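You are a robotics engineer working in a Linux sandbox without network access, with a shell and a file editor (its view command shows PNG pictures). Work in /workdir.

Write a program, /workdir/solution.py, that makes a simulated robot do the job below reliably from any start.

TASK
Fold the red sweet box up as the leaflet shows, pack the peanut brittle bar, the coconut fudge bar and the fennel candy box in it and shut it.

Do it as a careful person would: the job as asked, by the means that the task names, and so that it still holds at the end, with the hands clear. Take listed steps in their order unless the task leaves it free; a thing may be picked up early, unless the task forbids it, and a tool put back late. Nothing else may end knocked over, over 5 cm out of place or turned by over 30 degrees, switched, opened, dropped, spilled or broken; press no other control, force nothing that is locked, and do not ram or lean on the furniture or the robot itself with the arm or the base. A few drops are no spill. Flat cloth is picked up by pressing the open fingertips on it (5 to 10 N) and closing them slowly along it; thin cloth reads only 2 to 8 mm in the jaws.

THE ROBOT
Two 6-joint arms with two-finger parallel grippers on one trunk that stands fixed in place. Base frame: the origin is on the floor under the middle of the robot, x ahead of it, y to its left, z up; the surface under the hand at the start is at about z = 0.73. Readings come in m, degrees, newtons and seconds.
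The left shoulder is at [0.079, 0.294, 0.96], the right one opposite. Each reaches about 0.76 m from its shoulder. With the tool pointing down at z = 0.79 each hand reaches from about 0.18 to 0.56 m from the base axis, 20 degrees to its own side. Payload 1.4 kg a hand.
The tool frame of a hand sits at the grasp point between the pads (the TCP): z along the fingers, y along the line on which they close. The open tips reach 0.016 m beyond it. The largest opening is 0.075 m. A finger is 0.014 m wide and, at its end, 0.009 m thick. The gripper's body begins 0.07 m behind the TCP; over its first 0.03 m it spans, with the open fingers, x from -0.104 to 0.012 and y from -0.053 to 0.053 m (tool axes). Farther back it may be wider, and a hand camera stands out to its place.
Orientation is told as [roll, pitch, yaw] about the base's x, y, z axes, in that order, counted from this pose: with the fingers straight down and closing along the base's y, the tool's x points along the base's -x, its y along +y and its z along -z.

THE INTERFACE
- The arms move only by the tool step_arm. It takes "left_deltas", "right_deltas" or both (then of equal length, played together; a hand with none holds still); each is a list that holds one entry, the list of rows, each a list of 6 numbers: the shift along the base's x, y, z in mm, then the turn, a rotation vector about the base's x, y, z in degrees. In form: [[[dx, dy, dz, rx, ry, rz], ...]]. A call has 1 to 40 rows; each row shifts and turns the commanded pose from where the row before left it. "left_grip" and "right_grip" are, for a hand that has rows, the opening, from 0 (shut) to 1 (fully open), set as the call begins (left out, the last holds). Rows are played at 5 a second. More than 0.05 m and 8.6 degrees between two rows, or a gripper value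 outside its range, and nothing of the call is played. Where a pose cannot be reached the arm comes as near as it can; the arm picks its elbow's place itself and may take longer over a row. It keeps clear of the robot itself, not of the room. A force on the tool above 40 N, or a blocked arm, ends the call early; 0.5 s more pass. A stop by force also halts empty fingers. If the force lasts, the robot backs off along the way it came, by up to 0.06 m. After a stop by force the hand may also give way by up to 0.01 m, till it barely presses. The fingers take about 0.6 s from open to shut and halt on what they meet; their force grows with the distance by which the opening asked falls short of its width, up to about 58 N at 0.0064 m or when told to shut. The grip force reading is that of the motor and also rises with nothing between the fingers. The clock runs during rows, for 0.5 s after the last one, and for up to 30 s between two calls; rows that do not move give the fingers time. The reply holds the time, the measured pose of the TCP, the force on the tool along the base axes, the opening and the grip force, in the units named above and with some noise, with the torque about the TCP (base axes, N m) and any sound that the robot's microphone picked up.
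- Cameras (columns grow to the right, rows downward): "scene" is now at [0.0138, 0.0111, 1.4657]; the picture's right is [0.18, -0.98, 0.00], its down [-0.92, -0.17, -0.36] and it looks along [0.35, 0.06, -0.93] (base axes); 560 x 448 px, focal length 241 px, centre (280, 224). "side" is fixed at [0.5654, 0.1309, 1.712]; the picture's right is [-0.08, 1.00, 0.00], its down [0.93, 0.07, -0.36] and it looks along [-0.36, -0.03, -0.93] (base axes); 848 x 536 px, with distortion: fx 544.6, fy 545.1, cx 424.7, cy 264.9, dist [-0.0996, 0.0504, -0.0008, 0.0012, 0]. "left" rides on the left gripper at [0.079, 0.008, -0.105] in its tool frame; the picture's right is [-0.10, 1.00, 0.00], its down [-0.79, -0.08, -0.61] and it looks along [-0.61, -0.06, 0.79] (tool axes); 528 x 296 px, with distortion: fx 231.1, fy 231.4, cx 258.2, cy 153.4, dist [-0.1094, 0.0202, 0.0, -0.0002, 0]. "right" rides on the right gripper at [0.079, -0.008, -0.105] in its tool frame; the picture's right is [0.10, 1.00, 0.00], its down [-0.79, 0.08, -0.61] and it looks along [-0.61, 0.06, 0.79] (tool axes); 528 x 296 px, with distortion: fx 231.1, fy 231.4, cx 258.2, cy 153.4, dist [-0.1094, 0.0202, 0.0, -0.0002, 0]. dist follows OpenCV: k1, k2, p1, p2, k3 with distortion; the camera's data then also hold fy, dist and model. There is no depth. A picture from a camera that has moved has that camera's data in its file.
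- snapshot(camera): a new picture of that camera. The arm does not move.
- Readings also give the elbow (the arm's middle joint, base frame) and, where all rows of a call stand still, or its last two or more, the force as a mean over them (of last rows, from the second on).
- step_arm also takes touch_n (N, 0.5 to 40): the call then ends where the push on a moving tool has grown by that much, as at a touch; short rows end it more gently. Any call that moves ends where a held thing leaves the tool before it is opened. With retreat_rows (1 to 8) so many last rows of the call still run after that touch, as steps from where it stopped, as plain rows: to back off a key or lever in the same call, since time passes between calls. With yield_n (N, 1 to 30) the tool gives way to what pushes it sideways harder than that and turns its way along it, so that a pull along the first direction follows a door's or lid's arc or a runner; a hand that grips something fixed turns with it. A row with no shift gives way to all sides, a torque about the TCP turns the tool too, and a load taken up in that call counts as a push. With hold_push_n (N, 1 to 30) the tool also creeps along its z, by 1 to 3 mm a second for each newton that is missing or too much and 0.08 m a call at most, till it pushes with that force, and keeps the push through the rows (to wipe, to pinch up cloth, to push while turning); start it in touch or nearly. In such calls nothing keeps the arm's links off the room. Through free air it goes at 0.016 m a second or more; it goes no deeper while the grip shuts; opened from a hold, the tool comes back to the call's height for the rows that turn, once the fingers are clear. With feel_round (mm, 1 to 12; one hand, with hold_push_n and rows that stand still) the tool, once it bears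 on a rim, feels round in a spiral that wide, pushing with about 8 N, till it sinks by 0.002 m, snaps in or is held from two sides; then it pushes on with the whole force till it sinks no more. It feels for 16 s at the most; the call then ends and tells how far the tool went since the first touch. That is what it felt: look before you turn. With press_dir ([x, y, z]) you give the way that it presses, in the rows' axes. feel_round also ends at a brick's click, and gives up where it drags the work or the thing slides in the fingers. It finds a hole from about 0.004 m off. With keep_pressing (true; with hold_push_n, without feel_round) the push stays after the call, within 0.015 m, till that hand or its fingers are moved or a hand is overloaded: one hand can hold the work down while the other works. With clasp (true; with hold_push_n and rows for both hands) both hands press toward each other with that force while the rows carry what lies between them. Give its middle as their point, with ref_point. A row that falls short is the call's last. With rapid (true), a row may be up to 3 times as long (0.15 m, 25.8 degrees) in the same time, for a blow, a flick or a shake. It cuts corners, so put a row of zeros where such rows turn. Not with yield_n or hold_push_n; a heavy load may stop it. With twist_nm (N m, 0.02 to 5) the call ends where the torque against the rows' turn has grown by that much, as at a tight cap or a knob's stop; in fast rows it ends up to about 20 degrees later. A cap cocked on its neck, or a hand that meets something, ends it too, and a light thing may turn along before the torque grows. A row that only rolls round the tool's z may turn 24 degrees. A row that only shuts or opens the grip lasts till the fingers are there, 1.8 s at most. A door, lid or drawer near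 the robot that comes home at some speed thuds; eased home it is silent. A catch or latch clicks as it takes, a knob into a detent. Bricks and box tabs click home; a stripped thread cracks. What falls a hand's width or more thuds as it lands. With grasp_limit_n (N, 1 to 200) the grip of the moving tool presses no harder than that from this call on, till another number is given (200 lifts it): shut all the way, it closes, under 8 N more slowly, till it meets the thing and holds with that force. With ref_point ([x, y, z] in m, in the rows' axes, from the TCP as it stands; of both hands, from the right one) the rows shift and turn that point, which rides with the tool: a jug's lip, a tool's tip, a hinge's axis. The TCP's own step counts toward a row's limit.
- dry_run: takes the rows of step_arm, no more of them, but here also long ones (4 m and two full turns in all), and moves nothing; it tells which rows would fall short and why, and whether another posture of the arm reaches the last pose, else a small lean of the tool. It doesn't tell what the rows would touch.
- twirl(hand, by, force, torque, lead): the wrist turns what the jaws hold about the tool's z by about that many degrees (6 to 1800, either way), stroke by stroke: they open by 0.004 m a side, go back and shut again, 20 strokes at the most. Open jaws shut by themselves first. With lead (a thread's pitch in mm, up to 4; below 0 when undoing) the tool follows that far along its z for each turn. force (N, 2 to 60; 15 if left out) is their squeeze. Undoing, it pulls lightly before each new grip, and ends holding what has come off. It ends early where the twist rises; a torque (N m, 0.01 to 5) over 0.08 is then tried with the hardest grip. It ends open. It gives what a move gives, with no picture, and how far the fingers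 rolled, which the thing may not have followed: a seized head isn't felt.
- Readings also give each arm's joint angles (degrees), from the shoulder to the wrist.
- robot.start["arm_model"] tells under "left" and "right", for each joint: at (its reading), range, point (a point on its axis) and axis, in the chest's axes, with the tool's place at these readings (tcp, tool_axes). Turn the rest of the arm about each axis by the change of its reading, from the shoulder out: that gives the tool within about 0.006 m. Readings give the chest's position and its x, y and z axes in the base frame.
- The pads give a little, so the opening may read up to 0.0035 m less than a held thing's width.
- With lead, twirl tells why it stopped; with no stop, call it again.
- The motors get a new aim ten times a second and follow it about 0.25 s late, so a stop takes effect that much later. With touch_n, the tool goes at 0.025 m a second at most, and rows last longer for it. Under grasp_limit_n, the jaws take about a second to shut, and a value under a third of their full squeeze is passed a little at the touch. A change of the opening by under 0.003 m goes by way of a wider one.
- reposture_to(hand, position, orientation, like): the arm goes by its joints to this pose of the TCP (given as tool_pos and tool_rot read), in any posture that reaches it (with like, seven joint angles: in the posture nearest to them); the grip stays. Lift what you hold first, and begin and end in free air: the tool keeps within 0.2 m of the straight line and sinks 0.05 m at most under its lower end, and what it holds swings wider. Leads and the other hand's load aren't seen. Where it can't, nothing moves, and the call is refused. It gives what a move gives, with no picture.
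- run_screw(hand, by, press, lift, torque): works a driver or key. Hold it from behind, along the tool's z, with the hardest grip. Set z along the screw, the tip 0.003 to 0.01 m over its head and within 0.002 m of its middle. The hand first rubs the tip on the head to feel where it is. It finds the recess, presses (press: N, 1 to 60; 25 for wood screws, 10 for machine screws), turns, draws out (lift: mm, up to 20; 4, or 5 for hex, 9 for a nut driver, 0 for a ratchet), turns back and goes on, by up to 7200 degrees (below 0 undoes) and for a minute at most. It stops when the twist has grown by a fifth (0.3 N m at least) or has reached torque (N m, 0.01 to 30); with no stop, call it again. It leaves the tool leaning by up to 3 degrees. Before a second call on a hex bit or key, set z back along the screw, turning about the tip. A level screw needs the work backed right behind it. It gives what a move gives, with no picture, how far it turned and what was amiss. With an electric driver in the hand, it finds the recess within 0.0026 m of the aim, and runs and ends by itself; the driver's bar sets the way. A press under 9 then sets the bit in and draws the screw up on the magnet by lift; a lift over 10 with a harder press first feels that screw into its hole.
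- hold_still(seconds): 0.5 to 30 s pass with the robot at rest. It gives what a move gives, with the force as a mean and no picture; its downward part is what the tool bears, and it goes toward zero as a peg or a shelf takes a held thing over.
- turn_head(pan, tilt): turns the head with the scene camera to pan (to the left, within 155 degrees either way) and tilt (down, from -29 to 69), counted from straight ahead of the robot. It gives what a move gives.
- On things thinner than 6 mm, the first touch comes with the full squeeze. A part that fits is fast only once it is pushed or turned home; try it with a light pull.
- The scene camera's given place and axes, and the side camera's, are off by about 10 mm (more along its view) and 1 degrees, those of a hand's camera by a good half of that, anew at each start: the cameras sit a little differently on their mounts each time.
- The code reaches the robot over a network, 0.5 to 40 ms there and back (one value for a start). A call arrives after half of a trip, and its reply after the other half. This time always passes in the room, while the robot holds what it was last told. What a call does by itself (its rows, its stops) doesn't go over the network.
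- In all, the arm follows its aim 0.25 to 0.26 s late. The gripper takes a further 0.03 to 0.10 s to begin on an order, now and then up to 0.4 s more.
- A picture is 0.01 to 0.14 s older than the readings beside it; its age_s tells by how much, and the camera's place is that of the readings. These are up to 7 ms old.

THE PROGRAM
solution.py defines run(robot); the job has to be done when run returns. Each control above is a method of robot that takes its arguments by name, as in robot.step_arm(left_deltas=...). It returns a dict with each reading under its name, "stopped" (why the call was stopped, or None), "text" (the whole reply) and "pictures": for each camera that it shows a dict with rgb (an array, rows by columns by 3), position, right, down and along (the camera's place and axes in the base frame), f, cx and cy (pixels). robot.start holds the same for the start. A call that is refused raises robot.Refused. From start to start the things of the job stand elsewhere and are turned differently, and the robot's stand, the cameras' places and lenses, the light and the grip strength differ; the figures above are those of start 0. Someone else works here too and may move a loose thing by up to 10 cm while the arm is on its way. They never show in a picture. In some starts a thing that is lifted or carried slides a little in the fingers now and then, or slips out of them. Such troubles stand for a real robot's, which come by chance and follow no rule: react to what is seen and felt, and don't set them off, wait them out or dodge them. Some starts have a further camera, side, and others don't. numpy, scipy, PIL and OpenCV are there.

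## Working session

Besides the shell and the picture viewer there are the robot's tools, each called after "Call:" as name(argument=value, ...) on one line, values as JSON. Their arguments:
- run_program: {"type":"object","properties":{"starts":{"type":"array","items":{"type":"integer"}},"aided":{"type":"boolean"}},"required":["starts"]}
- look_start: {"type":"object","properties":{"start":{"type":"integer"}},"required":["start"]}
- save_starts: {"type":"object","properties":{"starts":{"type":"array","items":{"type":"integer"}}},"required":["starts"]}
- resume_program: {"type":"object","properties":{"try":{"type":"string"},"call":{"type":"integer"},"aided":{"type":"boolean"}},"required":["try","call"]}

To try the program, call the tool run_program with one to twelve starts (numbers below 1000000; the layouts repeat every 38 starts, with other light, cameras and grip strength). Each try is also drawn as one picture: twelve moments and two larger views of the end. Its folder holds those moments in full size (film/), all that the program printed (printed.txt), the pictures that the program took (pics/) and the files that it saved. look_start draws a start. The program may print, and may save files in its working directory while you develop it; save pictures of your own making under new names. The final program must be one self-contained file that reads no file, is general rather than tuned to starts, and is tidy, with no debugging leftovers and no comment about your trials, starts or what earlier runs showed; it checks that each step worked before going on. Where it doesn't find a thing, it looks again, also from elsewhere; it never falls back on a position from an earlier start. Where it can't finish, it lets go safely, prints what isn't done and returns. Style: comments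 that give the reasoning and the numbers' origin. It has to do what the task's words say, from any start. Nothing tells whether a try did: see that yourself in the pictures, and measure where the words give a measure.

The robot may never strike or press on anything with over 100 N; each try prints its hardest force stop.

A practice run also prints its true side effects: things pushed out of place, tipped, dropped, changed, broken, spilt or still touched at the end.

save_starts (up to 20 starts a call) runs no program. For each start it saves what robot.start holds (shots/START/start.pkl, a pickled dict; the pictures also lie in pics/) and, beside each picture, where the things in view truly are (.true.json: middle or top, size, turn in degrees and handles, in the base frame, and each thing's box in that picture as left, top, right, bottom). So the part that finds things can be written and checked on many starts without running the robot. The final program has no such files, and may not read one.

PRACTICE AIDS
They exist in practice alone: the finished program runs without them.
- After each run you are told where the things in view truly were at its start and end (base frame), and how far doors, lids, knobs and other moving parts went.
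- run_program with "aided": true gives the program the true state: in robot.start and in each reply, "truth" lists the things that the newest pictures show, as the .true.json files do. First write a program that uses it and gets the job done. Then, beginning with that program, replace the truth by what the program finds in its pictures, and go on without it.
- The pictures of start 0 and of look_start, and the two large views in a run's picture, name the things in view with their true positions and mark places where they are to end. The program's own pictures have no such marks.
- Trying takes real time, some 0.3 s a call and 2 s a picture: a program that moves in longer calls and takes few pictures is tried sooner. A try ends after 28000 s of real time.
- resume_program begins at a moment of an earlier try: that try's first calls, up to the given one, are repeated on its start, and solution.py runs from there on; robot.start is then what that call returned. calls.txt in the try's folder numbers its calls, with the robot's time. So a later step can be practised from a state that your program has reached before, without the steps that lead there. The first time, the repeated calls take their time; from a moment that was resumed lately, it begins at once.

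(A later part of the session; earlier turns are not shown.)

```bash
cd /workdir; cat core.py; cat solution.py; cat e1_walls.py | head -80; ls runs | tail -50
```

```text
import numpy as np, cv2, pickle, time, os
from scipy.spatial.transform import Rotation as Rot
np.set_printoptions(precision=2,suppress=True,linewidth=190)
DEG=np.pi/180; MM=1e-3
DOWN=np.diag([-1.,1,-1])
def rot(v): return cv2.Rodrigues(np.asarray(v,float))[0]
def rotvec(R): return Rot.from_matrix(R).as_rotvec()
def rx(a): return rot([a*DEG,0,0])
def ry(a): return rot([0,a*DEG,0])
def rz(a): return rot([0,0,a*DEG])
def cross(a,b): return a[...,[1,2,0]]*b[...,[2,0,1]]-a[...,[2,0,1]]*b[...,[1,2,0]]
def from_rpy(r): return rz(r[2])@ry(r[1])@rx(r[0])@DOWN
FRICTION=np.array([.27,.85,.6,.5,.42,.45])*DEG
SAG=np.array([.03,-.1,.35,-.2,0,.03])*DEG
FLEX=np.array([0,.05,.01,.48,.86,.71])*DEG
GIVE=np.array([.0,.07,.06,.07,.11,.1])
STIFF=np.array([72,65,80,12,12.5,12.5])
class Arm:
    def __init__(s,side,start):
        m=start['arm_model'][side]; k=[0,1,3,4,5,6]; chest=np.array([0,0,start['chest position'][2]])
        s.side=side; s.at=np.array(m['at'])[k]*DEG; s.range=np.array(m['range'])[k]*DEG
        s.pt=np.array(m['point'])[k]+chest; s.ax=np.array(m['axis'])[k]; s.ax/=np.linalg.norm(s.ax,axis=1)[:,None]
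        s.tcp=np.array(m['tcp'])+chest; U,_,V=np.linalg.svd(np.array(m['tool_axes']).T); s.R=U@V
        s.push=(np.zeros(3),np.zeros(3)); s.cal=np.zeros(18); s.qc=None; s.read(start); s.qc=s.q.copy(); s.cmd=s.nominal; s.aim=s.pose()
    def fk(s,q):
        R=np.eye(3);t=np.zeros(3);A=np.zeros((6,3));P=np.zeros((6,3))
        for i in range(6):
            A[i]=R@s.ax[i];P[i]=R@s.pt[i]+t; r=rot(s.ax[i]*(q[i]-s.at[i]))
            t=t+R@(s.pt[i]-r@s.pt[i]);R=R@r
        return R@s.tcp+t,R@s.R,A,P
    def gravity(s,q):
        p,R,A,P=s.fk(q); m=np.array([0,1.4,1.,.5,.4,.6]); c=np.array([P[0],(P[1]+P[2])/2,(P[2]+P[3])/2,(P[3]+P[4])/2,P[5],p-R[:,2]*.1])
        M=np.cumsum(m[::-1])[::-1]; C=np.cumsum((m[:,None]*c)[::-1],0)[::-1]
        return -9.81*cross(A,C-M[:,None]*P)[:,2]
    def true(s,q,lag=0,cal=None):
        c=s.cal if cal is None else cal
        give=GIVE*lag; give[0]=.2*DEG*np.tanh((lag*np.ones(6))[0]/.003)+.06*(lag*np.ones(6))[0]
        p,R,A,P=s.fk(q+c[:6]+FLEX*s.gravity(q)+give); B=rot(c[9:12]); R=B@R
        return P[0]+B@(p-P[0])+c[6:9]+R@c[12:15],R@rot(c[15:18]),A,P
    def solve(s,model,p,R,q,n=25):
        for _ in range(n):
            p1,R1,A,P=model(q); e=np.r_[p-p1,.2*cv2.Rodrigues(R@R1.T)[0].ravel()]
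            if np.abs(e).max()<3e-5: break
            J=np.r_[cross(A,p1-P).T,.2*A.T]; d=J.T@np.linalg.solve(J@J.T+1e-5*np.eye(6),e)
            q=np.clip(q+d*min(1,.4/max(1e-9,np.abs(d).max())),s.range[:,0],s.range[:,1])
        return q,np.linalg.norm(e)
    def ik(s,p,R):
        sg=1 if s.side=='right' else -1; x,y,z=R.T; w=p-.044*x-.1663*z-(.06,-.3*sg,.96); b=np.arctan2(w[1],w[0]); r=np.array([np.cos(b),np.sin(b),0]); l=np.array([-r[1],r[0],0])
        th=np.arctan2(z@r,z[2])%(2*np.pi); e1=np.cos(th)*r-(0,0,np.sin(th)); u=np.array([np.hypot(w[0],w[1])-.02-.074*np.sin(th),w[2]-.074*np.cos(th)])
        a,f=.264,np.hypot(.06,.245); c=(u@u-a*a-f*f)/(2*a*f); e=np.arccos(np.clip(c,-1,1))
        q2=np.arctan2(u[0],u[1])-np.arctan2(f*np.sin(e),a+f*np.cos(e)); q3=e+np.arctan2(.06,.245)
        return np.array([sg*b,q2,q3 if c<1 else -1,th-q2-q3,np.arccos(np.clip(sg*(z@l),-1,1)),sg*np.arctan2(-e1@y,e1@x)])
    def margin(s,q):
        lo=s.range[:,0].copy(); lo[2]=25*DEG
        return np.minimum(q-lo,s.range[:,1]-q).min()/DEG
    def joints(s,p,R):
        q,e=s.solve(s.true,p,R,np.clip(s.ik(p,R),s.range[:,0]+.1,s.range[:,1]-.1))
        if e>.002: print('   joints',s.side,np.round(e*1000,1),np.round(q/DEG))
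        return q
    def swing(s,p,R):
        q0=s.joints(*s.aim); q1=s.joints(p,R); n=int(np.abs(q1-q0).max()/DEG/5)+1
        return [s.true(q0+(q1-q0)*t)[:2] for t in np.arange(1,n+1)/n]
    def read(s,r):
        h=s.side; s.nominal=np.array(r[h+'_tool_pos']),from_rpy(r[h+'_tool_rot'])
        q=np.array(r[h+'_joint angles'])[[0,1,3,4,5,6]]*DEG; p,R,A,P=s.fk(q); J=cross(A,p-P).T
        s.q=q+J.T@np.linalg.solve(J@J.T+.04*np.eye(3),s.nominal[0]-p)
        s.force=np.array(r[h+'_force']); s.width=r[h+'_gripper_width']; s.squeeze=r[h+'_finger_force']
    def pose(s): return s.true(s.q,s.q-s.qc)[:2]
    def plan(s,way,step,turn,contact,push=None):
        """way: list of true TCP poses; push=(force, tool point) is reached at the end. Returns rows."""
        p,R=s.aim; poses=[]
        for p1,R1 in way:
            w=rotvec(R1@R.T); n=max(1,int(np.ceil(max(np.linalg.norm(p1-p)/step,np.linalg.norm(w)/DEG/turn)-1e-6)))
            poses+=[(p+(p1-p)*t,rot(w*t)@R) for t in np.arange(1,n+1)/n]; p,R=p1,R1
        s.aim=(p,R); rows=[]; old=s.push; new=old if push is None else push; s.push=new
        n=int(np.linalg.norm(new[0]-old[0])/4); poses+=[poses[-1]]*(n-len(poses))
        contact=contact or old[0].any()
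        q0=s.qd if contact else s.q
        lead=s.lead if contact else s.qc-s.q+SAG
        for i,(p,R) in enumerate(poses):
            t=(i+1)/len(poses); _,_,A,P=s.fk(q0)
            load=sum(k*cross(A,p+R@pt-P)@F for k,(F,pt) in ((1-t,old),(t,new)))/STIFF
            q,e=s.solve(lambda q:s.true(q,-lead-load),p,R,q0)
            if e>.002: print('   ik',s.side,np.round(e*1000,1),np.round(q/DEG))
            if e>.02: raise Stop
            lead=np.clip(lead+4*(q-q0),-FRICTION,FRICTION)
            q0=q; s.qc=np.clip(q+lead+load-SAG,s.range[:,0]+.01,s.range[:,1]-.01); pc,Rc=s.fk(s.qc)[:2]
            row=np.r_[(pc-s.cmd[0])/MM,rotvec(Rc@s.cmd[1].T)/DEG]; n=int(max(np.linalg.norm(row[:3])/49,np.linalg.norm(row[3:])/8.5))+1
            rows+=[row/n]*n; s.cmd=(pc,Rc)
        s.qd,s.lead=q0,lead
        return rows
class Stop(Exception): pass
class Bot:
    lenient=False
    def __init__(s,robot,resume=None):
        s.r=robot
        if resume: s.__dict__.update(pickle.load(open(resume,'rb'))); return
        s.n=0; s.truth={}; s.arm={h:Arm(h,robot.start) for h in ('left','right')}; s.take(robot.start)
    def take(s,r):
        for t in r.get('truth',[]) or []: s.truth[t['name'].replace('red sweet box ','')]=t
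        if 'clock' in r: s.clock=r['clock']
    def save(s):
        pickle.dump({k:v for k,v in s.__dict__.items() if k!='r'},open(f'state{s.n}.pkl','wb')); print('checkpoint',s.n)
    def go(s,left=None,right=None,step=.03,turn=7,wait=0,contact=False,push=None,**kw):
        rows={h:s.arm[h].plan(w if isinstance(w,list) else [w],step,turn,contact,push) for h,w in (('left',left),('right',right)) if w is not None}
        n=max(len(v) for v in rows.values())+wait
        for h in rows: rows[h]+=[np.zeros(6)]*(n-len(rows[h]))
        for i in range(0,n,40):
            r=s.r.step_arm(**{h+'_deltas':[np.array(v[i:i+40]).tolist()] for h,v in rows.items()},**kw); s.n+=1; s.take(r)
            for a in s.arm.values(): a.read(r)
            odd={k:v for k,v in r.items() if not any(k.endswith(e) for e in ('stopped','text','clock','_pos','_rot','_force','mean force','_torque','_width','angles','_elbow','z of','chest position','chest axes','tilt','truth','pictures','so far'))}
            if odd and not r['stopped']: print('NOTE',s.n,odd)
            for l in r['text'].split('\n'):
                if any(w in l for w in ('click','sound','thud','hear')): print('SOUND',s.n,l)
            if r['stopped']: print('STOPPED',s.n,r['stopped'])
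            for h in rows:
                a=s.arm[h]; e=np.linalg.norm(rotvec(a.cmd[1]@a.nominal[1].T))/DEG
                if i+40>=n and e>7 and not a.push[0].any(): print('   OFF',s.n,h,np.round((a.cmd[0]-a.nominal[0])/MM),round(e,1),np.round((a.qc-a.q)/DEG,1))
            if r['stopped'] or any('reach' in k for k in odd):
                for h in (s.arm if r['stopped'] else rows): a=s.arm[h]; a.cmd=a.nominal; a.qc=a.q.copy(); a.qd=a.q.copy(); a.aim=a.pose(); a.push=(np.zeros(3),np.zeros(3)); a.lead=np.zeros(6)
                if 'left the' not in (r['stopped'] or ''): s.keep(); raise Stop
                break
        s.keep(); return r
    def keep(s):
        os.makedirs('st',exist_ok=True); pickle.dump({k:v for k,v in s.__dict__.items() if k!='r'},open(f'st/{s.n}.pkl','wb'))
    def fix(s,*hs,tol=.0012,n=3):
        for _ in range(n):
            w={h:s.arm[h].aim for h in hs if np.linalg.norm(s.arm[h].pose()[0]-s.arm[h].aim[0])>tol}
            if not w: break
            s.go(**w)
    def snap(s,*cams):
        for c in cams:
            r=s.r.snapshot(camera=c); s.n+=1; s.take(r); p=r['pictures'][c]
            pickle.dump(dict(cam=c,n=s.n,pic=p,truth=dict(s.truth),arm=s.arm),open(f'shot{s.n:03d}_{c}.pkl','wb')); cv2.imwrite(f'p{s.n:03d}_{c}.png',p['rgb'][...,::-1])
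        return p
    def hold(s,t):
        r=s.r.hold_still(seconds=t); s.n+=1; s.take(r)
        for a in s.arm.values(): a.read(r)
        s.keep()
    def box(s):
        t=s.truth['red sweet box']; c=np.array([*t['centre'][:2],.73]); y=t['yaw']
        L,Rr=s.truth.get('left outer wall'),s.truth.get('right outer wall')
        if L and Rr and 'pivot' in L:
            d=np.array(Rr['centre'])-L['centre']; y2=np.arctan2(d[1],d[0])/DEG
            if abs((y2-y+180)%360-180)<1: y=y2
        return c,rz(y)
    def box0(s):
        t=s.truth['red sweet box']; return np.array([*t['centre'][:2],.73]),rz(t['yaw'])
    def show(s,h,tag='',pt=(0,0,0)):
        a=s.arm[h]; p,R=a.pose(); pb,Rb=s.box(); pt=np.array(pt)*MM
        print(s.n,tag,h[0],'at',np.round(Rb.T@(p+R@pt-pb)/MM,1),'err',np.round(Rb.T@(p-a.aim[0])/MM,1),np.round(Rb.T@rotvec(R@a.aim[1].T)/DEG,1),'F',np.round(Rb.T@a.force),'w',round(a.width*1000,1),s.angs())
    def angs(s):
        t=s.truth['red sweet box']
        return ' '.join(f"{''.join(w[0] for w in k.split())}={t['now']:.1f}" for k,t in sorted(s.truth.items()) if 'now' in t and abs(t['now'])>0.5)+f" box {t['centre']} {t['yaw']} {t['tilt']}"
import sys; sys.path.insert(0,'/workdir')
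from model import *
@guard
def run(robot):
    b=resume(robot,81,340)
    shut(b,1); b.snap('side','scene')
import sys; sys.path.insert(0,'/workdir')
from model import *
@guard
def run(robot):
    b=Dev(robot); b.begin(3); h='right'; G=(.43,-.13,-38); r=42
    cage(b,G,{'left':(-157,-70),'right':(157,70)})
    b.go(left=b.arm['left'].swing(np.array([.3,.33,.92]),DOWN),step=.05,turn=8.5); b.save()
    for k in range(3):
        straddle(b,h,(117,59+61*cos(ang(b,'back'))),(0,1),-10,-1,50)
        if ang(b,'back')>18: break
    e=lambda a:pinch('bearR',{'back':a},(122,59+r),30,-1)
    scoop(b,h,e,45,ang(b,'back'),58,1); bend(b,h,e,45,75,G,F=1); bend(b,h,e,75,95); r=radius(b,h,90); b.hold(4); bend(b,h,e,95,48,F=0); b.mv(h,grip=24,wait=1); b.mv(h,backed(e(48),45)); b.sh(h,'free'); b.locate(); b.save()
    b.mv(h,shifted(b.aim(h),(30,-30,40)))
    for k in range(3):
        straddle(b,h,(40,-59-65*cos(ang(b,'front'))),(0,-1),-15,1,48)
        if ang(b,'front')>18: break
    r=42; f=lambda a:pinch('front',{'front':a},(-35,-59-r),22,-1,(0,-1))
    scoop(b,h,f,45,ang(b,'front'),67,-1); bend(b,h,f,45,90,(.42,-.13,-40)); r=radius(b,h,90); bend(b,h,f,90,143); b.hold(12); b.sh(h); bend(b,h,f,143,84,F=0)
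    b.mv(h,grip=24,wait=1); b.mv(h,backed(f(84),50)); b.sh(h,'free'); b.locate(); b.save()
    a=ang(b,'back'); b.mv(h,shifted(b.aim(h),(100,0,20))); r=34; ps=max(a,46)
    scoop(b,h,e,ps,a,58,1,34); bend(b,h,e,ps,90,(.44,-.13,-30)); r=radius(b,h,90); bend(b,h,e,90,143,(.44,-.13,-15)); b.hold(12); b.sh(h); bend(b,h,e,143,84,F=0)
    b.mv(h,grip=24,wait=1); b.mv(h,backed(e(84),50)); b.sh(h,'free'); b.locate(); b.save(); b.snap('side')
037_start3
038_start3
039_start3
040_start3
041_start3
042_start3
043_start3
044_start3
045_start3
046_start3
047_start3
048_start3
049_start3
050_start3
051_start3
052_start3
053_start3
054_start3
055_start3
056_start3
057_start3
058_start3
059_start3
060_start3
061_start3
062_start3
063_start3
064_start3
065_start3
066_start3
067_start3
068_start3
069_start3
070_start3
071_start3
072_start3
073_start3
074_start3
075_start3
076_start3
077_start3
078_start3
079_start3
080_start3
081_start3
082_start3
083_start3
084_start3
085_start3
086_start3
```

```bash
cd /workdir; sed -n 212,400p model.py | cut -c1-330
```

```text
    def P(o,a,lean,r=40):
        T,R=frames({'outer'+n:o,'top'+n:(a-o)/2,'inner'+n:(a-o)/2})['inner'+n]; q=T+R@np.array([s*(165.1+r),0,0])
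        return rollpose(s,s*q[0]+9*cos(lean),q[2]-9*sin(lean),lean,w)
    p=P(o,a,30); b.swing(h,shifted(p,(s*25,0,40)),grip=w); b.mv(h,shifted(p,(s*15,0,0)),p,step=.015); b.sh(h,'at')
    b.mv(h,*[P(o+(88-o)*t,a+(150-a)*t,30) for t in np.linspace(0,1,8)[1:]],F=(-s*1.5,0,-1),step=.012); b.sh(h,'150')
    b.mv(h,*[P(88,a,l) for a,l in ((160,28),(170,26),(180,22),(190,18))],F=2.5,step=.012); b.sh(h,'190')
    b.mv(h,rollpose(s,96-w,45,8,w),rollpose(s,96-w,32,0,w),F=2,step=.008); b.sh(h,'down')
    r=b.mv(h,rollpose(s,84,32,0,12),grip=12,F=0,step=.004); b.sh(h,'12'); r=b.mv(h,grip=0,wait=3); b.sh(h,'shut')
    b.mv(h,grip=30,wait=1); b.mv(h,shifted(b.aim(h),(0,-15,65)),step=.015); b.sh(h,'free'); b.locate()
def natural(h,P):
    v=np.array(P[:2])-(.06,.3 if h=='left' else -.3); t=np.clip((np.linalg.norm(v)-.38)*220,0,40)
    return rz(np.arctan2(v[1],v[0])/DEG)@ry(-t)@DOWN
def cage(b,goal,pts):
    def Q(h,t,z):
        P=b.W(carried(b,(np.array([*pts[h],z],float),np.eye(3)),goal,t))[0]; R=natural(h,P); return P-.016*R[:,2],R
    b.go(**{h:b.arm[h].swing(*Q(h,0,35)) for h in pts},step=.05,turn=8.5,left_grip=0,right_grip=0)
    b.go(**{h:Q(h,0,3) for h in pts},step=.008); b.go(**{h:Q(h,0,1) for h in pts},push=(np.array([0,0,-3.]),np.array([0,0,.016])))
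    b.go(**{h:[Q(h,t,1) for t in np.linspace(0,1,12)[1:]] for h in pts},step=.012)
    b.go(**{h:Q(h,1,40) for h in pts},push=(np.zeros(3),np.zeros(3)),step=.012); b.locate(); print('caged',b.pb*1000,bdir(b))
def resume(robot,run,n,start=3):
    b=Dev(robot,f'/workdir/runs/{run:03d}_start{start}/st/{n}.pkl'); b.take(robot.start)
    for a in b.arm.values(): a.read(robot.start)
    b.locate(); print('resumed',b.pb,round(bdir(b),1)); b.sh('right'); return b
def push(b,h,P,f,s):
    """fingertip at P pushes the flat blank along f (box frame) so that its middle goes s"""
    P=np.array([*P,0.]); f=unit([*f,0]); c=np.array([0,59,0.]); w=np.cross(P-c,f)[2]/150**2; c=c+np.cross((0,0,1),f)/w
    def Q(P,z):
        P=b.pb+b.Rb@(P+(0,0,z))*MM; v=P[:2]-(.06,.3 if h=='left' else -.3); R=rz(np.arctan2(v[1],v[0])/DEG)@DOWN; return P-.016*R[:,2],R
    b.go(**{h:b.arm[h].swing(*Q(P-6*f,30)),h+'_grip':0},step=.05,turn=8.5); b.go(**{h:Q(P-6*f,2)},step=.01); b.go(**{h:Q(P-6*f,0)},push=(np.array([0,0,-.3]),np.array([0,0,.016])))
    W=[c+rot((0,0,w*t))@(P-c) for t in np.linspace(0,s,8)]
    b.go(**{h:[Q(p,0) for p in W]},step=.012); b.go(**{h:Q(W[-1],35)},push=(np.zeros(3),np.zeros(3)),step=.012); b.sh(h,'pushed'); b.locate(); print(b.pb,bdir(b))
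def straddle(b,h,E,n,pitch,sg,T,slope=0,G=17,N=18,hold=2,gap=4,out=True):
    """E: point of the edge, n: normal of the crease (box frame), slope: how the edge is turned from it"""
    n=np.array([*n,0.]); up=np.array([0,0,1.]); ax=np.cross(n,up); xo=5*np.sign(-pitch)
    R=tool(-up,sg*n); R=rz(slope-5*np.sign(xo)*(np.cross(up,R[:,0])@n))@R@ry(pitch); lean=lambda t:rot(ax*t*DEG)@R
    A=(xo,sg*37.5,16); P=np.array([*E,0.])+n*gap; W=lambda:b.arm[h].width*1000
    b.swing(h,at(P+30*up,lean(-6),A),grip=75); b.mv(h,at(P+8*up,lean(-6),A),at(P+2*up,lean(-6),A),step=.006)
    b.mv(h,at(P,lean(-6),A),F=.5,pt=A); P=P-n*(gap+1)
    b.mv(h,at(P,lean(-6),A),F=np.array([0,0,-.5])-n*.5,pt=A,step=.003)
    b.mv(h,at(P,lean(-2.5),A),F=14,pt=(xo,-sg*10,16))
    b.mv(h,grip=0,grasp_limit_n=9,wait=5); w=W(); b.sh(h,'shut',(xo,sg*w/2,16)); ok=w>55
    if ok:
        Bp=(xo,-sg*(w/2+9),16); p,Rn=b.B(b.arm[h].pose()); Q=p+Rn@Bp; Q[2]=3
        b.mv(h,at(Q,lean(-2.5),Bp),F=N,pt=Bp,grip=0,grasp_limit_n=G)
        b.mv(h,*[at(Q+n*t*.1,lean(t),Bp) for t in np.r_[0,np.linspace(4,T,8)]],F=N,pt=Bp,turn=7); b.sh(h,'tilt',(xo,-sg*(W()/2+9),16)); ok=W()>48
        if hold and ok: b.hold(hold)
    if w>55: b.mv(h,at(Q+n*8+6*up,lean(T),Bp),F=0,grip=75,step=.008); b.mv(h,*[at(Q+n*8+8*up,lean(t),Bp) for t in (T-15,10)],at(Q+n*8+50*up,lean(0),Bp))
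    else: b.mv(h,backed(b.aim(h),8),F=0,grip=75,step=.008); b.mv(h,backed(b.aim(h),40),step=.02)
    b.sh(h,'free'); b.locate()
    return ok
def backwall(b,goal=(.41,-.11,-2)):
    h='right'
    for k in range(4):
        if ang(b,'back')>18: break
        straddle(b,h,(117,59+61*cos(ang(b,'back'))),(0,1),-10,-1,48,-5.7)
    E=lambda a,r:pinch('bearR',{'back':a},(127,59+r),22,-1); e=lambda a:E(a,r)
    scoop2(b,h,E,45,ang(b,'back'),57,1,43,39); r=39; bend(b,h,e,45,80); r=radius(b,h,80); letgo(b,-1,70); park(b,-1)
    bend(b,h,e,80,140,goal); b.hold(12); b.sh(h); bend(b,h,e,140,84,F=0)
    b.mv(h,grip=24,wait=1); b.mv(h,backed(e(84),50)); b.sh(h,'free'); b.locate()
def ears(b,s,x=62):
    holder(b,-s,(-s*x,20),hand(-s,35 if x>50 else 25,12,90),14); b.locate()
    ear(b,s,-1); ear(b,s,1)
def finger_points(w):
    prof=np.array([(16,-5,6,9),(8,-11,6,9),(0,-19,6,9),(-13,-30,6,9),(-26,-41,6,13),(-40,-52,6,19),(-55,-65,6,19)],float); Q=[]
    for z in np.arange(16,-56,-2.):
        x0,x1,t=[np.interp(-z,-prof[:,0],prof[:,i]) for i in (1,2,3)]
        Q+=[(x,s*(w/2+y),z) for s in (1,-1) for x in np.linspace(x0,x1,int((x1-x0)/4)+2) for y in (0,t)]
    return np.array(Q)
def inside(Y,name):
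    V=np.array(PANELS[name][3],np.float32); return np.array([cv2.pointPolygonTest(V,(float(x),float(y)),False)>=0 for x,y in Y[:,:2]])
def touch(name,angles,tip,R,w=0,pt=(0,0,16)):
    """pose with orientation R whose tip lies over the point tip of the panel and which just touches its printed side"""
    t,Rp=frames(angles)[name]; Y=(finger_points(w)-pt)@R.T@Rp+(*tip,0); off=Y[inside(Y,name),2].max()
    return at(t+Rp@np.array([*tip,-off]),R,pt)
def holder(b,s,P,R,N=14,w=0):
    h=HAND[s]; p=at((*P,3),R); b.swing(h,shifted(p,(0,0,100)),grip=w); b.mv(h,shifted(p,(0,0,4)),step=.02); b.mv(h,p,F=N); b.sh(h,'holds')
EARKEYS={1:[(-15,50,0,15),(10,50,0,15),(35,50,20,15),(60,50,30,15),(85,40,38,15),(110,20,38,15),(130,3,38,12),(175,0,38,0)],
        -1:[(-15,30,0,-55),(10,30,0,-55),(60,12,3,-55),(110,20,10,-55),(175,20,0,-55)]}
def keyed(K,a): K=np.array(K,float); return [np.interp(a,K[:,0],K[:,i]) for i in range(1,K.shape[1])]
def ear(b,s,e,top=160,F=1.6,hold=5):
    h=HAND[s]; wall='back' if e>0 else 'front'; name=wall[0]+'ear'+('R' if s>0 else 'L'); th=ang(b,wall)
    P=lambda a:touch(name,{wall:th,name:a},(s*137,e*75),hand(s,*keyed(EARKEYS[e],a)))
    b.swing(h,shifted(P(-15),(s*45,0,35)),grip=0); b.mv(h,P(-15),step=.015); b.sh(h,'at')
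    for a0,a1,f in ((-15,15,F),(15,50,F),(50,85,F),(85,125,F),(125,top,F)):
        b.mv(h,*[P(a) for a in np.linspace(a0,a1,int((a1-a0)/12)+2)[1:]],F=np.array([-s*sin(a1),-e*cos(a1),0])*f); b.sh(h,f'ear {a1}')
    if hold: b.hold(hold)
    b.mv(h,*[P(a) for a in np.linspace(top,110,6)[1:]],F=0); b.mv(h,P(85),P(70)); q=shifted(P(70),(s*20,0,5)); b.mv(h,q,shifted(q,(s*40,0,25))); b.sh(h,'free'); b.locate()
def ears(b,s):
    holder(b,-s,(-s*75,3),hand(-s,35,0,90),14,60); b.locate()
    ear(b,s,-1); ear(b,s,1)
def sideup(b,s):
    h=HAND[s]
    def go(o0,a0,o1,a1,F):
        b.mv(h,*[sidepinch(s,o0+(o1-o0)*t,a0+(a1-a0)*t,40) for t in np.linspace(0,1,11)[1:]],F=F,turn=6,step=.012); b.sh(h,f'side {o1} {a1}')
    go(0,45,92,108,(-s*1,0,0)); b.hold(8); go(92,108,56,76,0)
    b.mv(h,grip=24,wait=1); b.mv(h,backed(b.aim(h),45)); b.mv(h,shifted(b.aim(h),(s*40,0,0))); b.sh(h,'free'); b.locate()
def roll(b,s,w=44,y=-10):
    h=HAND[s]; n='R' if s>0 else 'L'; o=ang(b,'outer'+n); i=ang(b,'inner'+n); TP=(0,s*w/2,16)
    P=lambda o,t,i,l,r=42:touch('inner'+n,{'outer'+n:o,'top'+n:t,'inner'+n:i},(s*(165.1+r),y),hand(s,l,15,0),w,TP)
    def go(K0,K1,F,tag):
        K0,K1=np.array(K0,float),np.array(K1,float); a=K1[:3].sum(); b.mv(h,*[P(*(K0+(K1-K0)*t)) for t in np.linspace(0,1,5)[1:]],F=F*np.array([-s*sin(a),0,cos(a)]),step=.012); b.sh(h,tag,TP)
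    K=[(o,0,i,40),(92,3,35,35),(93,20,45,30),(92,50,48,22),(91,72,50,10)]
    p=P(*K[0]); b.swing(h,shifted(p,(s*25,0,30)),grip=w); b.mv(h,shifted(p,(s*12,0,0)),p,step=.015); b.sh(h,'at',TP)
    for K0,K1,F in zip(K,K[1:],(2,3.5,4,4)): go(K0,K1,F,f'roll {K1}')
    b.mv(h,rollpose(s,96-w,32,0,w,y,15),F=(s*2,0,-3),step=.008); b.sh(h,'down',TP); b.snap('side')
    b.mv(h,rollpose(s,84,32,0,12,y,15),grip=12,F=0,step=.004,grasp_limit_n=200); b.sh(h,'12'); b.mv(h,grip=0,wait=3); b.sh(h,'shut')
    b.mv(h,grip=30,wait=3); b.sh(h,'open'); b.mv(h,shifted(b.aim(h),(0,-15,65)),step=.015); b.sh(h,'free'); b.locate()
def deep(s,o,t,x=161,y=-5,pit=15):
    n='R' if s>0 else 'L'; T,R=frames({'outer'+n:o,'top'+n:t})['top'+n]
    return at(T+R@np.array([s*x,y,1.5]),hand(s,90-o-t,pit,0))
def topfold(b,s,o=53):
    h=HAND[s]
    def go(K0,K1,F):
        K0,K1=np.array(K0,float),np.array(K1,float); n=int(max(abs(K1-K0).max()/8,abs(K1.sum()-K0.sum())/6))+2
        b.mv(h,*[deep(s,*(K0+(K1-K0)*t)) for t in np.linspace(0,1,n)[1:]],F=F,turn=6,step=.012); b.sh(h,f'top {K1}')
    b.mv(h,grip=26,wait=1); b.mv(h,deep(s,o,10,185),deep(s,o,8),step=.01); b.sh(h,'deep'); b.mv(h,deep(s,o,3),grip=0,wait=3); b.sh(h,'shut')
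    go((o,3),(15,92),2); b.hold(6); b.sh(h); go((15,92),(92,20),(-s,0,0)); b.hold(6); go((92,20),(55,42),0)
    b.mv(h,grip=34,wait=1); b.mv(h,shifted(backed(b.aim(h),80),(-s*8,0,0))); b.mv(h,shifted(b.aim(h),(s*50,0,0))); b.sh(h,'free'); b.locate()
def roll(b,s,w=44,y=-10):
    h=HAND[s]; n='R' if s>0 else 'L'; o,t,i=[ang(b,k+n) for k in ('outer','top','inner')]; TP=(0,s*w/2,16)
    P=lambda o,t,i,l,r=42:touch('inner'+n,{'outer'+n:o,'top'+n:t,'inner'+n:i},(s*(165.1+r),y),hand(s,l,15,0),w,TP)
    def go(K0,K1,F,tag):
        K0,K1=np.array(K0,float),np.array(K1,float); a=K1[:3].sum(); b.mv(h,*[P(*(K0+(K1-K0)*t)) for t in np.linspace(0,1,5)[1:]],F=F*np.array([-s*sin(a),0,cos(a)]),step=.012); b.sh(h,tag,TP)
    K=[(o,t,i,20),(91,55,25,15),(91,75,35,10),(91,85,48,0)]
    p=P(*K[0]); b.swing(h,shifted(p,(s*25,0,30)),grip=w); b.mv(h,shifted(p,(s*12,0,0)),p,step=.015); b.sh(h,'at',TP)
    for K0,K1,F in zip(K,K[1:],(2,3,3.5)): go(K0,K1,F,f'roll {K1}')
    b.mv(h,rollpose(s,97-w,30,0,w,y,15),F=(s*2,0,-2),step=.008); b.sh(h,'down',TP); b.snap('side')
    b.mv(h,rollpose(s,84,30,0,12,y,15),grip=12,F=0,step=.004,grasp_limit_n=200); b.sh(h,'12'); b.mv(h,grip=0,wait=3); b.sh(h,'shut')
    b.mv(h,grip=30,wait=3); b.sh(h,'open'); b.mv(h,shifted(b.aim(h),(0,-15,65)),step=.015); b.sh(h,'free'); b.locate()
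def roll(b,s,w=72,y=-5,pit=15):
    h=HAND[s]; n='R' if s>0 else 'L'; o,t,i=[ang(b,k+n) for k in ('outer','top','inner')]; TP=(0,s*w/2,16)
    P=lambda o,t,i,l,r=42:touch('inner'+n,{'outer'+n:o,'top'+n:t,'inner'+n:i},(s*(165.1+r),y),hand(s,l,pit,0),w,TP)
    def go(K0,K1,F,tag):
        K0,K1=np.array(K0,float),np.array(K1,float); a=K1[:3].sum(); b.mv(h,*[P(*(K0+(K1-K0)*t)) for t in np.linspace(0,1,5)[1:]],F=F*np.array([-s*sin(a),0,cos(a)]),pt=TP,step=.012); b.sh(h,tag,TP)
    K=[(o,t,i,32),(90,3,35,30),(92,8,60,25),(92,14,85,18),(91,20,108,8)]
    p=P(*K[0]); b.swing(h,shifted(p,(s*25,0,30)),grip=w); b.mv(h,shifted(p,(s*12,0,0)),p,step=.015); b.sh(h,'at',TP)
    for K0,K1,F in zip(K,K[1:],(2,3,3.5,3.5)): go(K0,K1,F,f'roll {K1}')
    b.snap('side')
    C=lambda z:at((s*90,y,z),hand(s,0,pit,0))
    b.mv(h,C(38),grip=45,F=2,step=.004,grasp_limit_n=200); b.sh(h,'45',(0,0,16))
    b.mv(h,C(33),grip=25,F=2,step=.004); b.sh(h,'25',(0,0,16))
    r=b.mv(h,C(30),grip=0,F=0,wait=4); b.sh(h,'shut'); print(r['text'][-400:]); b.snap('side')
    b.mv(h,grip=30,wait=3); b.sh(h,'open'); b.mv(h,shifted(b.aim(h),(0,-15,65)),step=.015); b.sh(h,'free'); b.locate()
def earpinch(s,e,th,a=90,u=40,v=42,pit=38,lean=0):
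    wall='back' if e>0 else 'front'; name=wall[0]+'ear'+('R' if s>0 else 'L'); T,R=frames({wall:th,name:a})[name]
    return at(T+R@np.array([s*(89.9+u),e*(59+v),1.5]),hand(s,lean,pit,0))
def dress(b,s,e,keep=False):
    h=HAND[s]; wall='back' if e>0 else 'front'; name=wall[0]+'ear'+('R' if s>0 else 'L'); th,a=ang(b,wall),ang(b,name)
    P=lambda t,a:earpinch(s,e,t,a,pit=40 if e>0 else 20)
    b.swing(h,shifted(P(th,a),(0,0,35)),grip=24); b.mv(h,P(th,a),step=.012); b.mv(h,grip=0,grasp_limit_n=15,wait=3); b.sh(h,'ear shut')
    b.mv(h,*[P(th+(93-th)*t,a+(88-a)*t) for t in np.linspace(0,1,6)[1:]],F=3,step=.008); b.sh(h,'upright')
    if keep: return
    b.mv(h,P(86,88),F=0); b.mv(h,grip=24,wait=2); b.mv(h,shifted(b.aim(h),(0,-10,40))); b.sh(h,'free')
def roll(b,s,y=-8,pit=28,r=50,z0=17):
    h=HAND[s]; n='R' if s>0 else 'L'; o,t,i=[ang(b,k+n) for k in ('outer','top','inner')]; w=72; TP=(0,s*w/2,16)
    P=lambda o,t,i,l:touch('inner'+n,{'outer'+n:o,'top'+n:t,'inner'+n:i},(s*(165.1+r-3),y),hand(s,l,pit,0),w,TP)
    def go(K0,K1,F,tag):
        K0,K1=np.array(K0,float),np.array(K1,float); a=K1[:3].sum(); b.mv(h,*[P(*(K0+(K1-K0)*t)) for t in np.linspace(0,1,5)[1:]],F=F*np.array([-s*sin(a),0,cos(a)]),pt=TP,step=.012); b.sh(h,tag,TP)
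    K=[(o,t,i,32),(90,3,35,32),(91,10,60,34),(91,13,86,36)]
    p=P(*K[0]); b.swing(h,shifted(p,(s*25,0,30)),grip=w); b.mv(h,shifted(p,(s*12,0,0)),p,step=.015); b.sh(h,'at',TP)
    for K0,K1,F in zip(K,K[1:],(2,3,3)): go(K0,K1,F,f'roll {K1}')
    for A,t,F in ((200,12,3),(215,12,3),(230,15,3),(245,30,3),(258,50,2)):
        T,R=frames({'outerR':90,'topR':t,'innerR':A-90-t})['innerR']; Q=T+R@(165.1+r,0,0); d=np.array([95-Q[0],Q[2]-z0]); w=np.hypot(*d); O=(0,-s*w/2,16)
        b.mv(h,at((s*95,y,z0),hand(s,np.arctan2(d[1],d[0])/DEG,pit,0),O),grip=w,F=F,step=.006,turn=4,grasp_limit_n=200); b.sh(h,f'A {A}',O)
    r=b.mv(h,at((s*90,y,z0-2),hand(s,0,pit,0)),grip=0,F=2,wait=8); b.sh(h,'shut'); print({k:v for k,v in r.items() if 'sound' in k or 'hear' in k})
    b.hold(3); b.sh(h)
    b.mv(h,grip=30,F=0,wait=3); b.sh(h,'open'); b.mv(h,shifted(b.aim(h),(0,-15,75)),step=.015); b.sh(h,'free'); b.locate()
def deep(s,o,t,x=160,y=-8,pit=22):
    n='R' if s>0 else 'L'; T,R=frames({'outer'+n:o,'top'+n:t})['top'+n]
    return at(T+R@np.array([s*x,y,1.5]),hand(s,90-o-t,pit,0),(6,0,16))
def topfold(b,s,o=53):
    h=HAND[s]
    def go(K0,K1,F):
        K0,K1=np.array(K0,float),np.array(K1,float); n=int(max(abs(K1-K0).max()/8,abs(K1.sum()-K0.sum())/6))+2
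        b.mv(h,*[deep(s,*(K0+(K1-K0)*t)) for t in np.linspace(0,1,n)[1:]],F=F*np.array([s*sin(K1[0]),0,-cos(K1[0])]),turn=6,step=.012); b.sh(h,f'top {K1}',(6,0,16))
    b.mv(h,deep(s,o,14,200),deep(s,o,10,175),deep(s,o,8),step=.01); b.sh(h,'deep',(6,0,16)); b.mv(h,deep(s,o,3),grip=0,grasp_limit_n=200,wait=3); b.sh(h,'shut',(6,0,16))
    go((o,3),(35,35),4); go((35,35),(10,95),6); b.hold(6); b.sh(h); go((10,95),(60,45),0); go((60,45),(91,15),-2); b.hold(6); go((91,15),(55,50),0)
    b.mv(h,grip=34,wait=1); b.mv(h,shifted(backed(b.aim(h),80),(-s*8,0,0))); b.mv(h,shifted(b.aim(h),(s*50,0,0))); b.sh(h,'free'); b.locate()
def roll(b,s,y=-8,pit=28,r=48,z0=17):
    h=HAND[s]; n='R' if s>0 else 'L'; o,t,i=[ang(b,k+n) for k in ('outer','top','inner')]; w=72; TP=(0,s*w/2,16)
    P=lambda o,t,i,l:touch('inner'+n,{'outer'+n:o,'top'+n:t,'inner'+n:i},(s*(165.1+r-5),y),hand(s,l,pit,0),w,TP)
    def go(K0,K1,F,tag):
        K0,K1=np.array(K0,float),np.array(K1,float); a=K1[:3].sum(); b.mv(h,*[P(*(K0+(K1-K0)*t)) for t in np.linspace(0,1,5)[1:]],F=F*np.array([-s*sin(a),0,cos(a)]),pt=TP,step=.012); b.sh(h,tag,TP)
    K=[(o,t,i,25),(72,55,18,28),(86,62,24,32),(90,68,32,34)]
    p=P(*K[0]); b.swing(h,shifted(p,(s*25,0,30)),grip=w); b.mv(h,shifted(p,(s*12,0,0)),p,step=.015); b.sh(h,'at',TP)
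    for K0,K1,F in zip(K,K[1:],(1.5,2.5,3)): go(K0,K1,F,f'roll {K1}')
    for A,t,F in ((205,72,2),(220,75,2),(235,78,2),(250,80,2)):
        T,R=frames({'outerR':90,'topR':t,'innerR':A-90-t})['innerR']; Q=T+R@(165.1+r,0,0); d=np.array([95-Q[0],Q[2]-z0]); w=np.hypot(*d); O=(0,-s*w/2,16)
        b.mv(h,at((s*95,y,z0),hand(s,np.arctan2(d[1],d[0])/DEG,pit,0),O),grip=w,F=F,step=.006,turn=4,grasp_limit_n=200); b.sh(h,f'A {A}',O)
```

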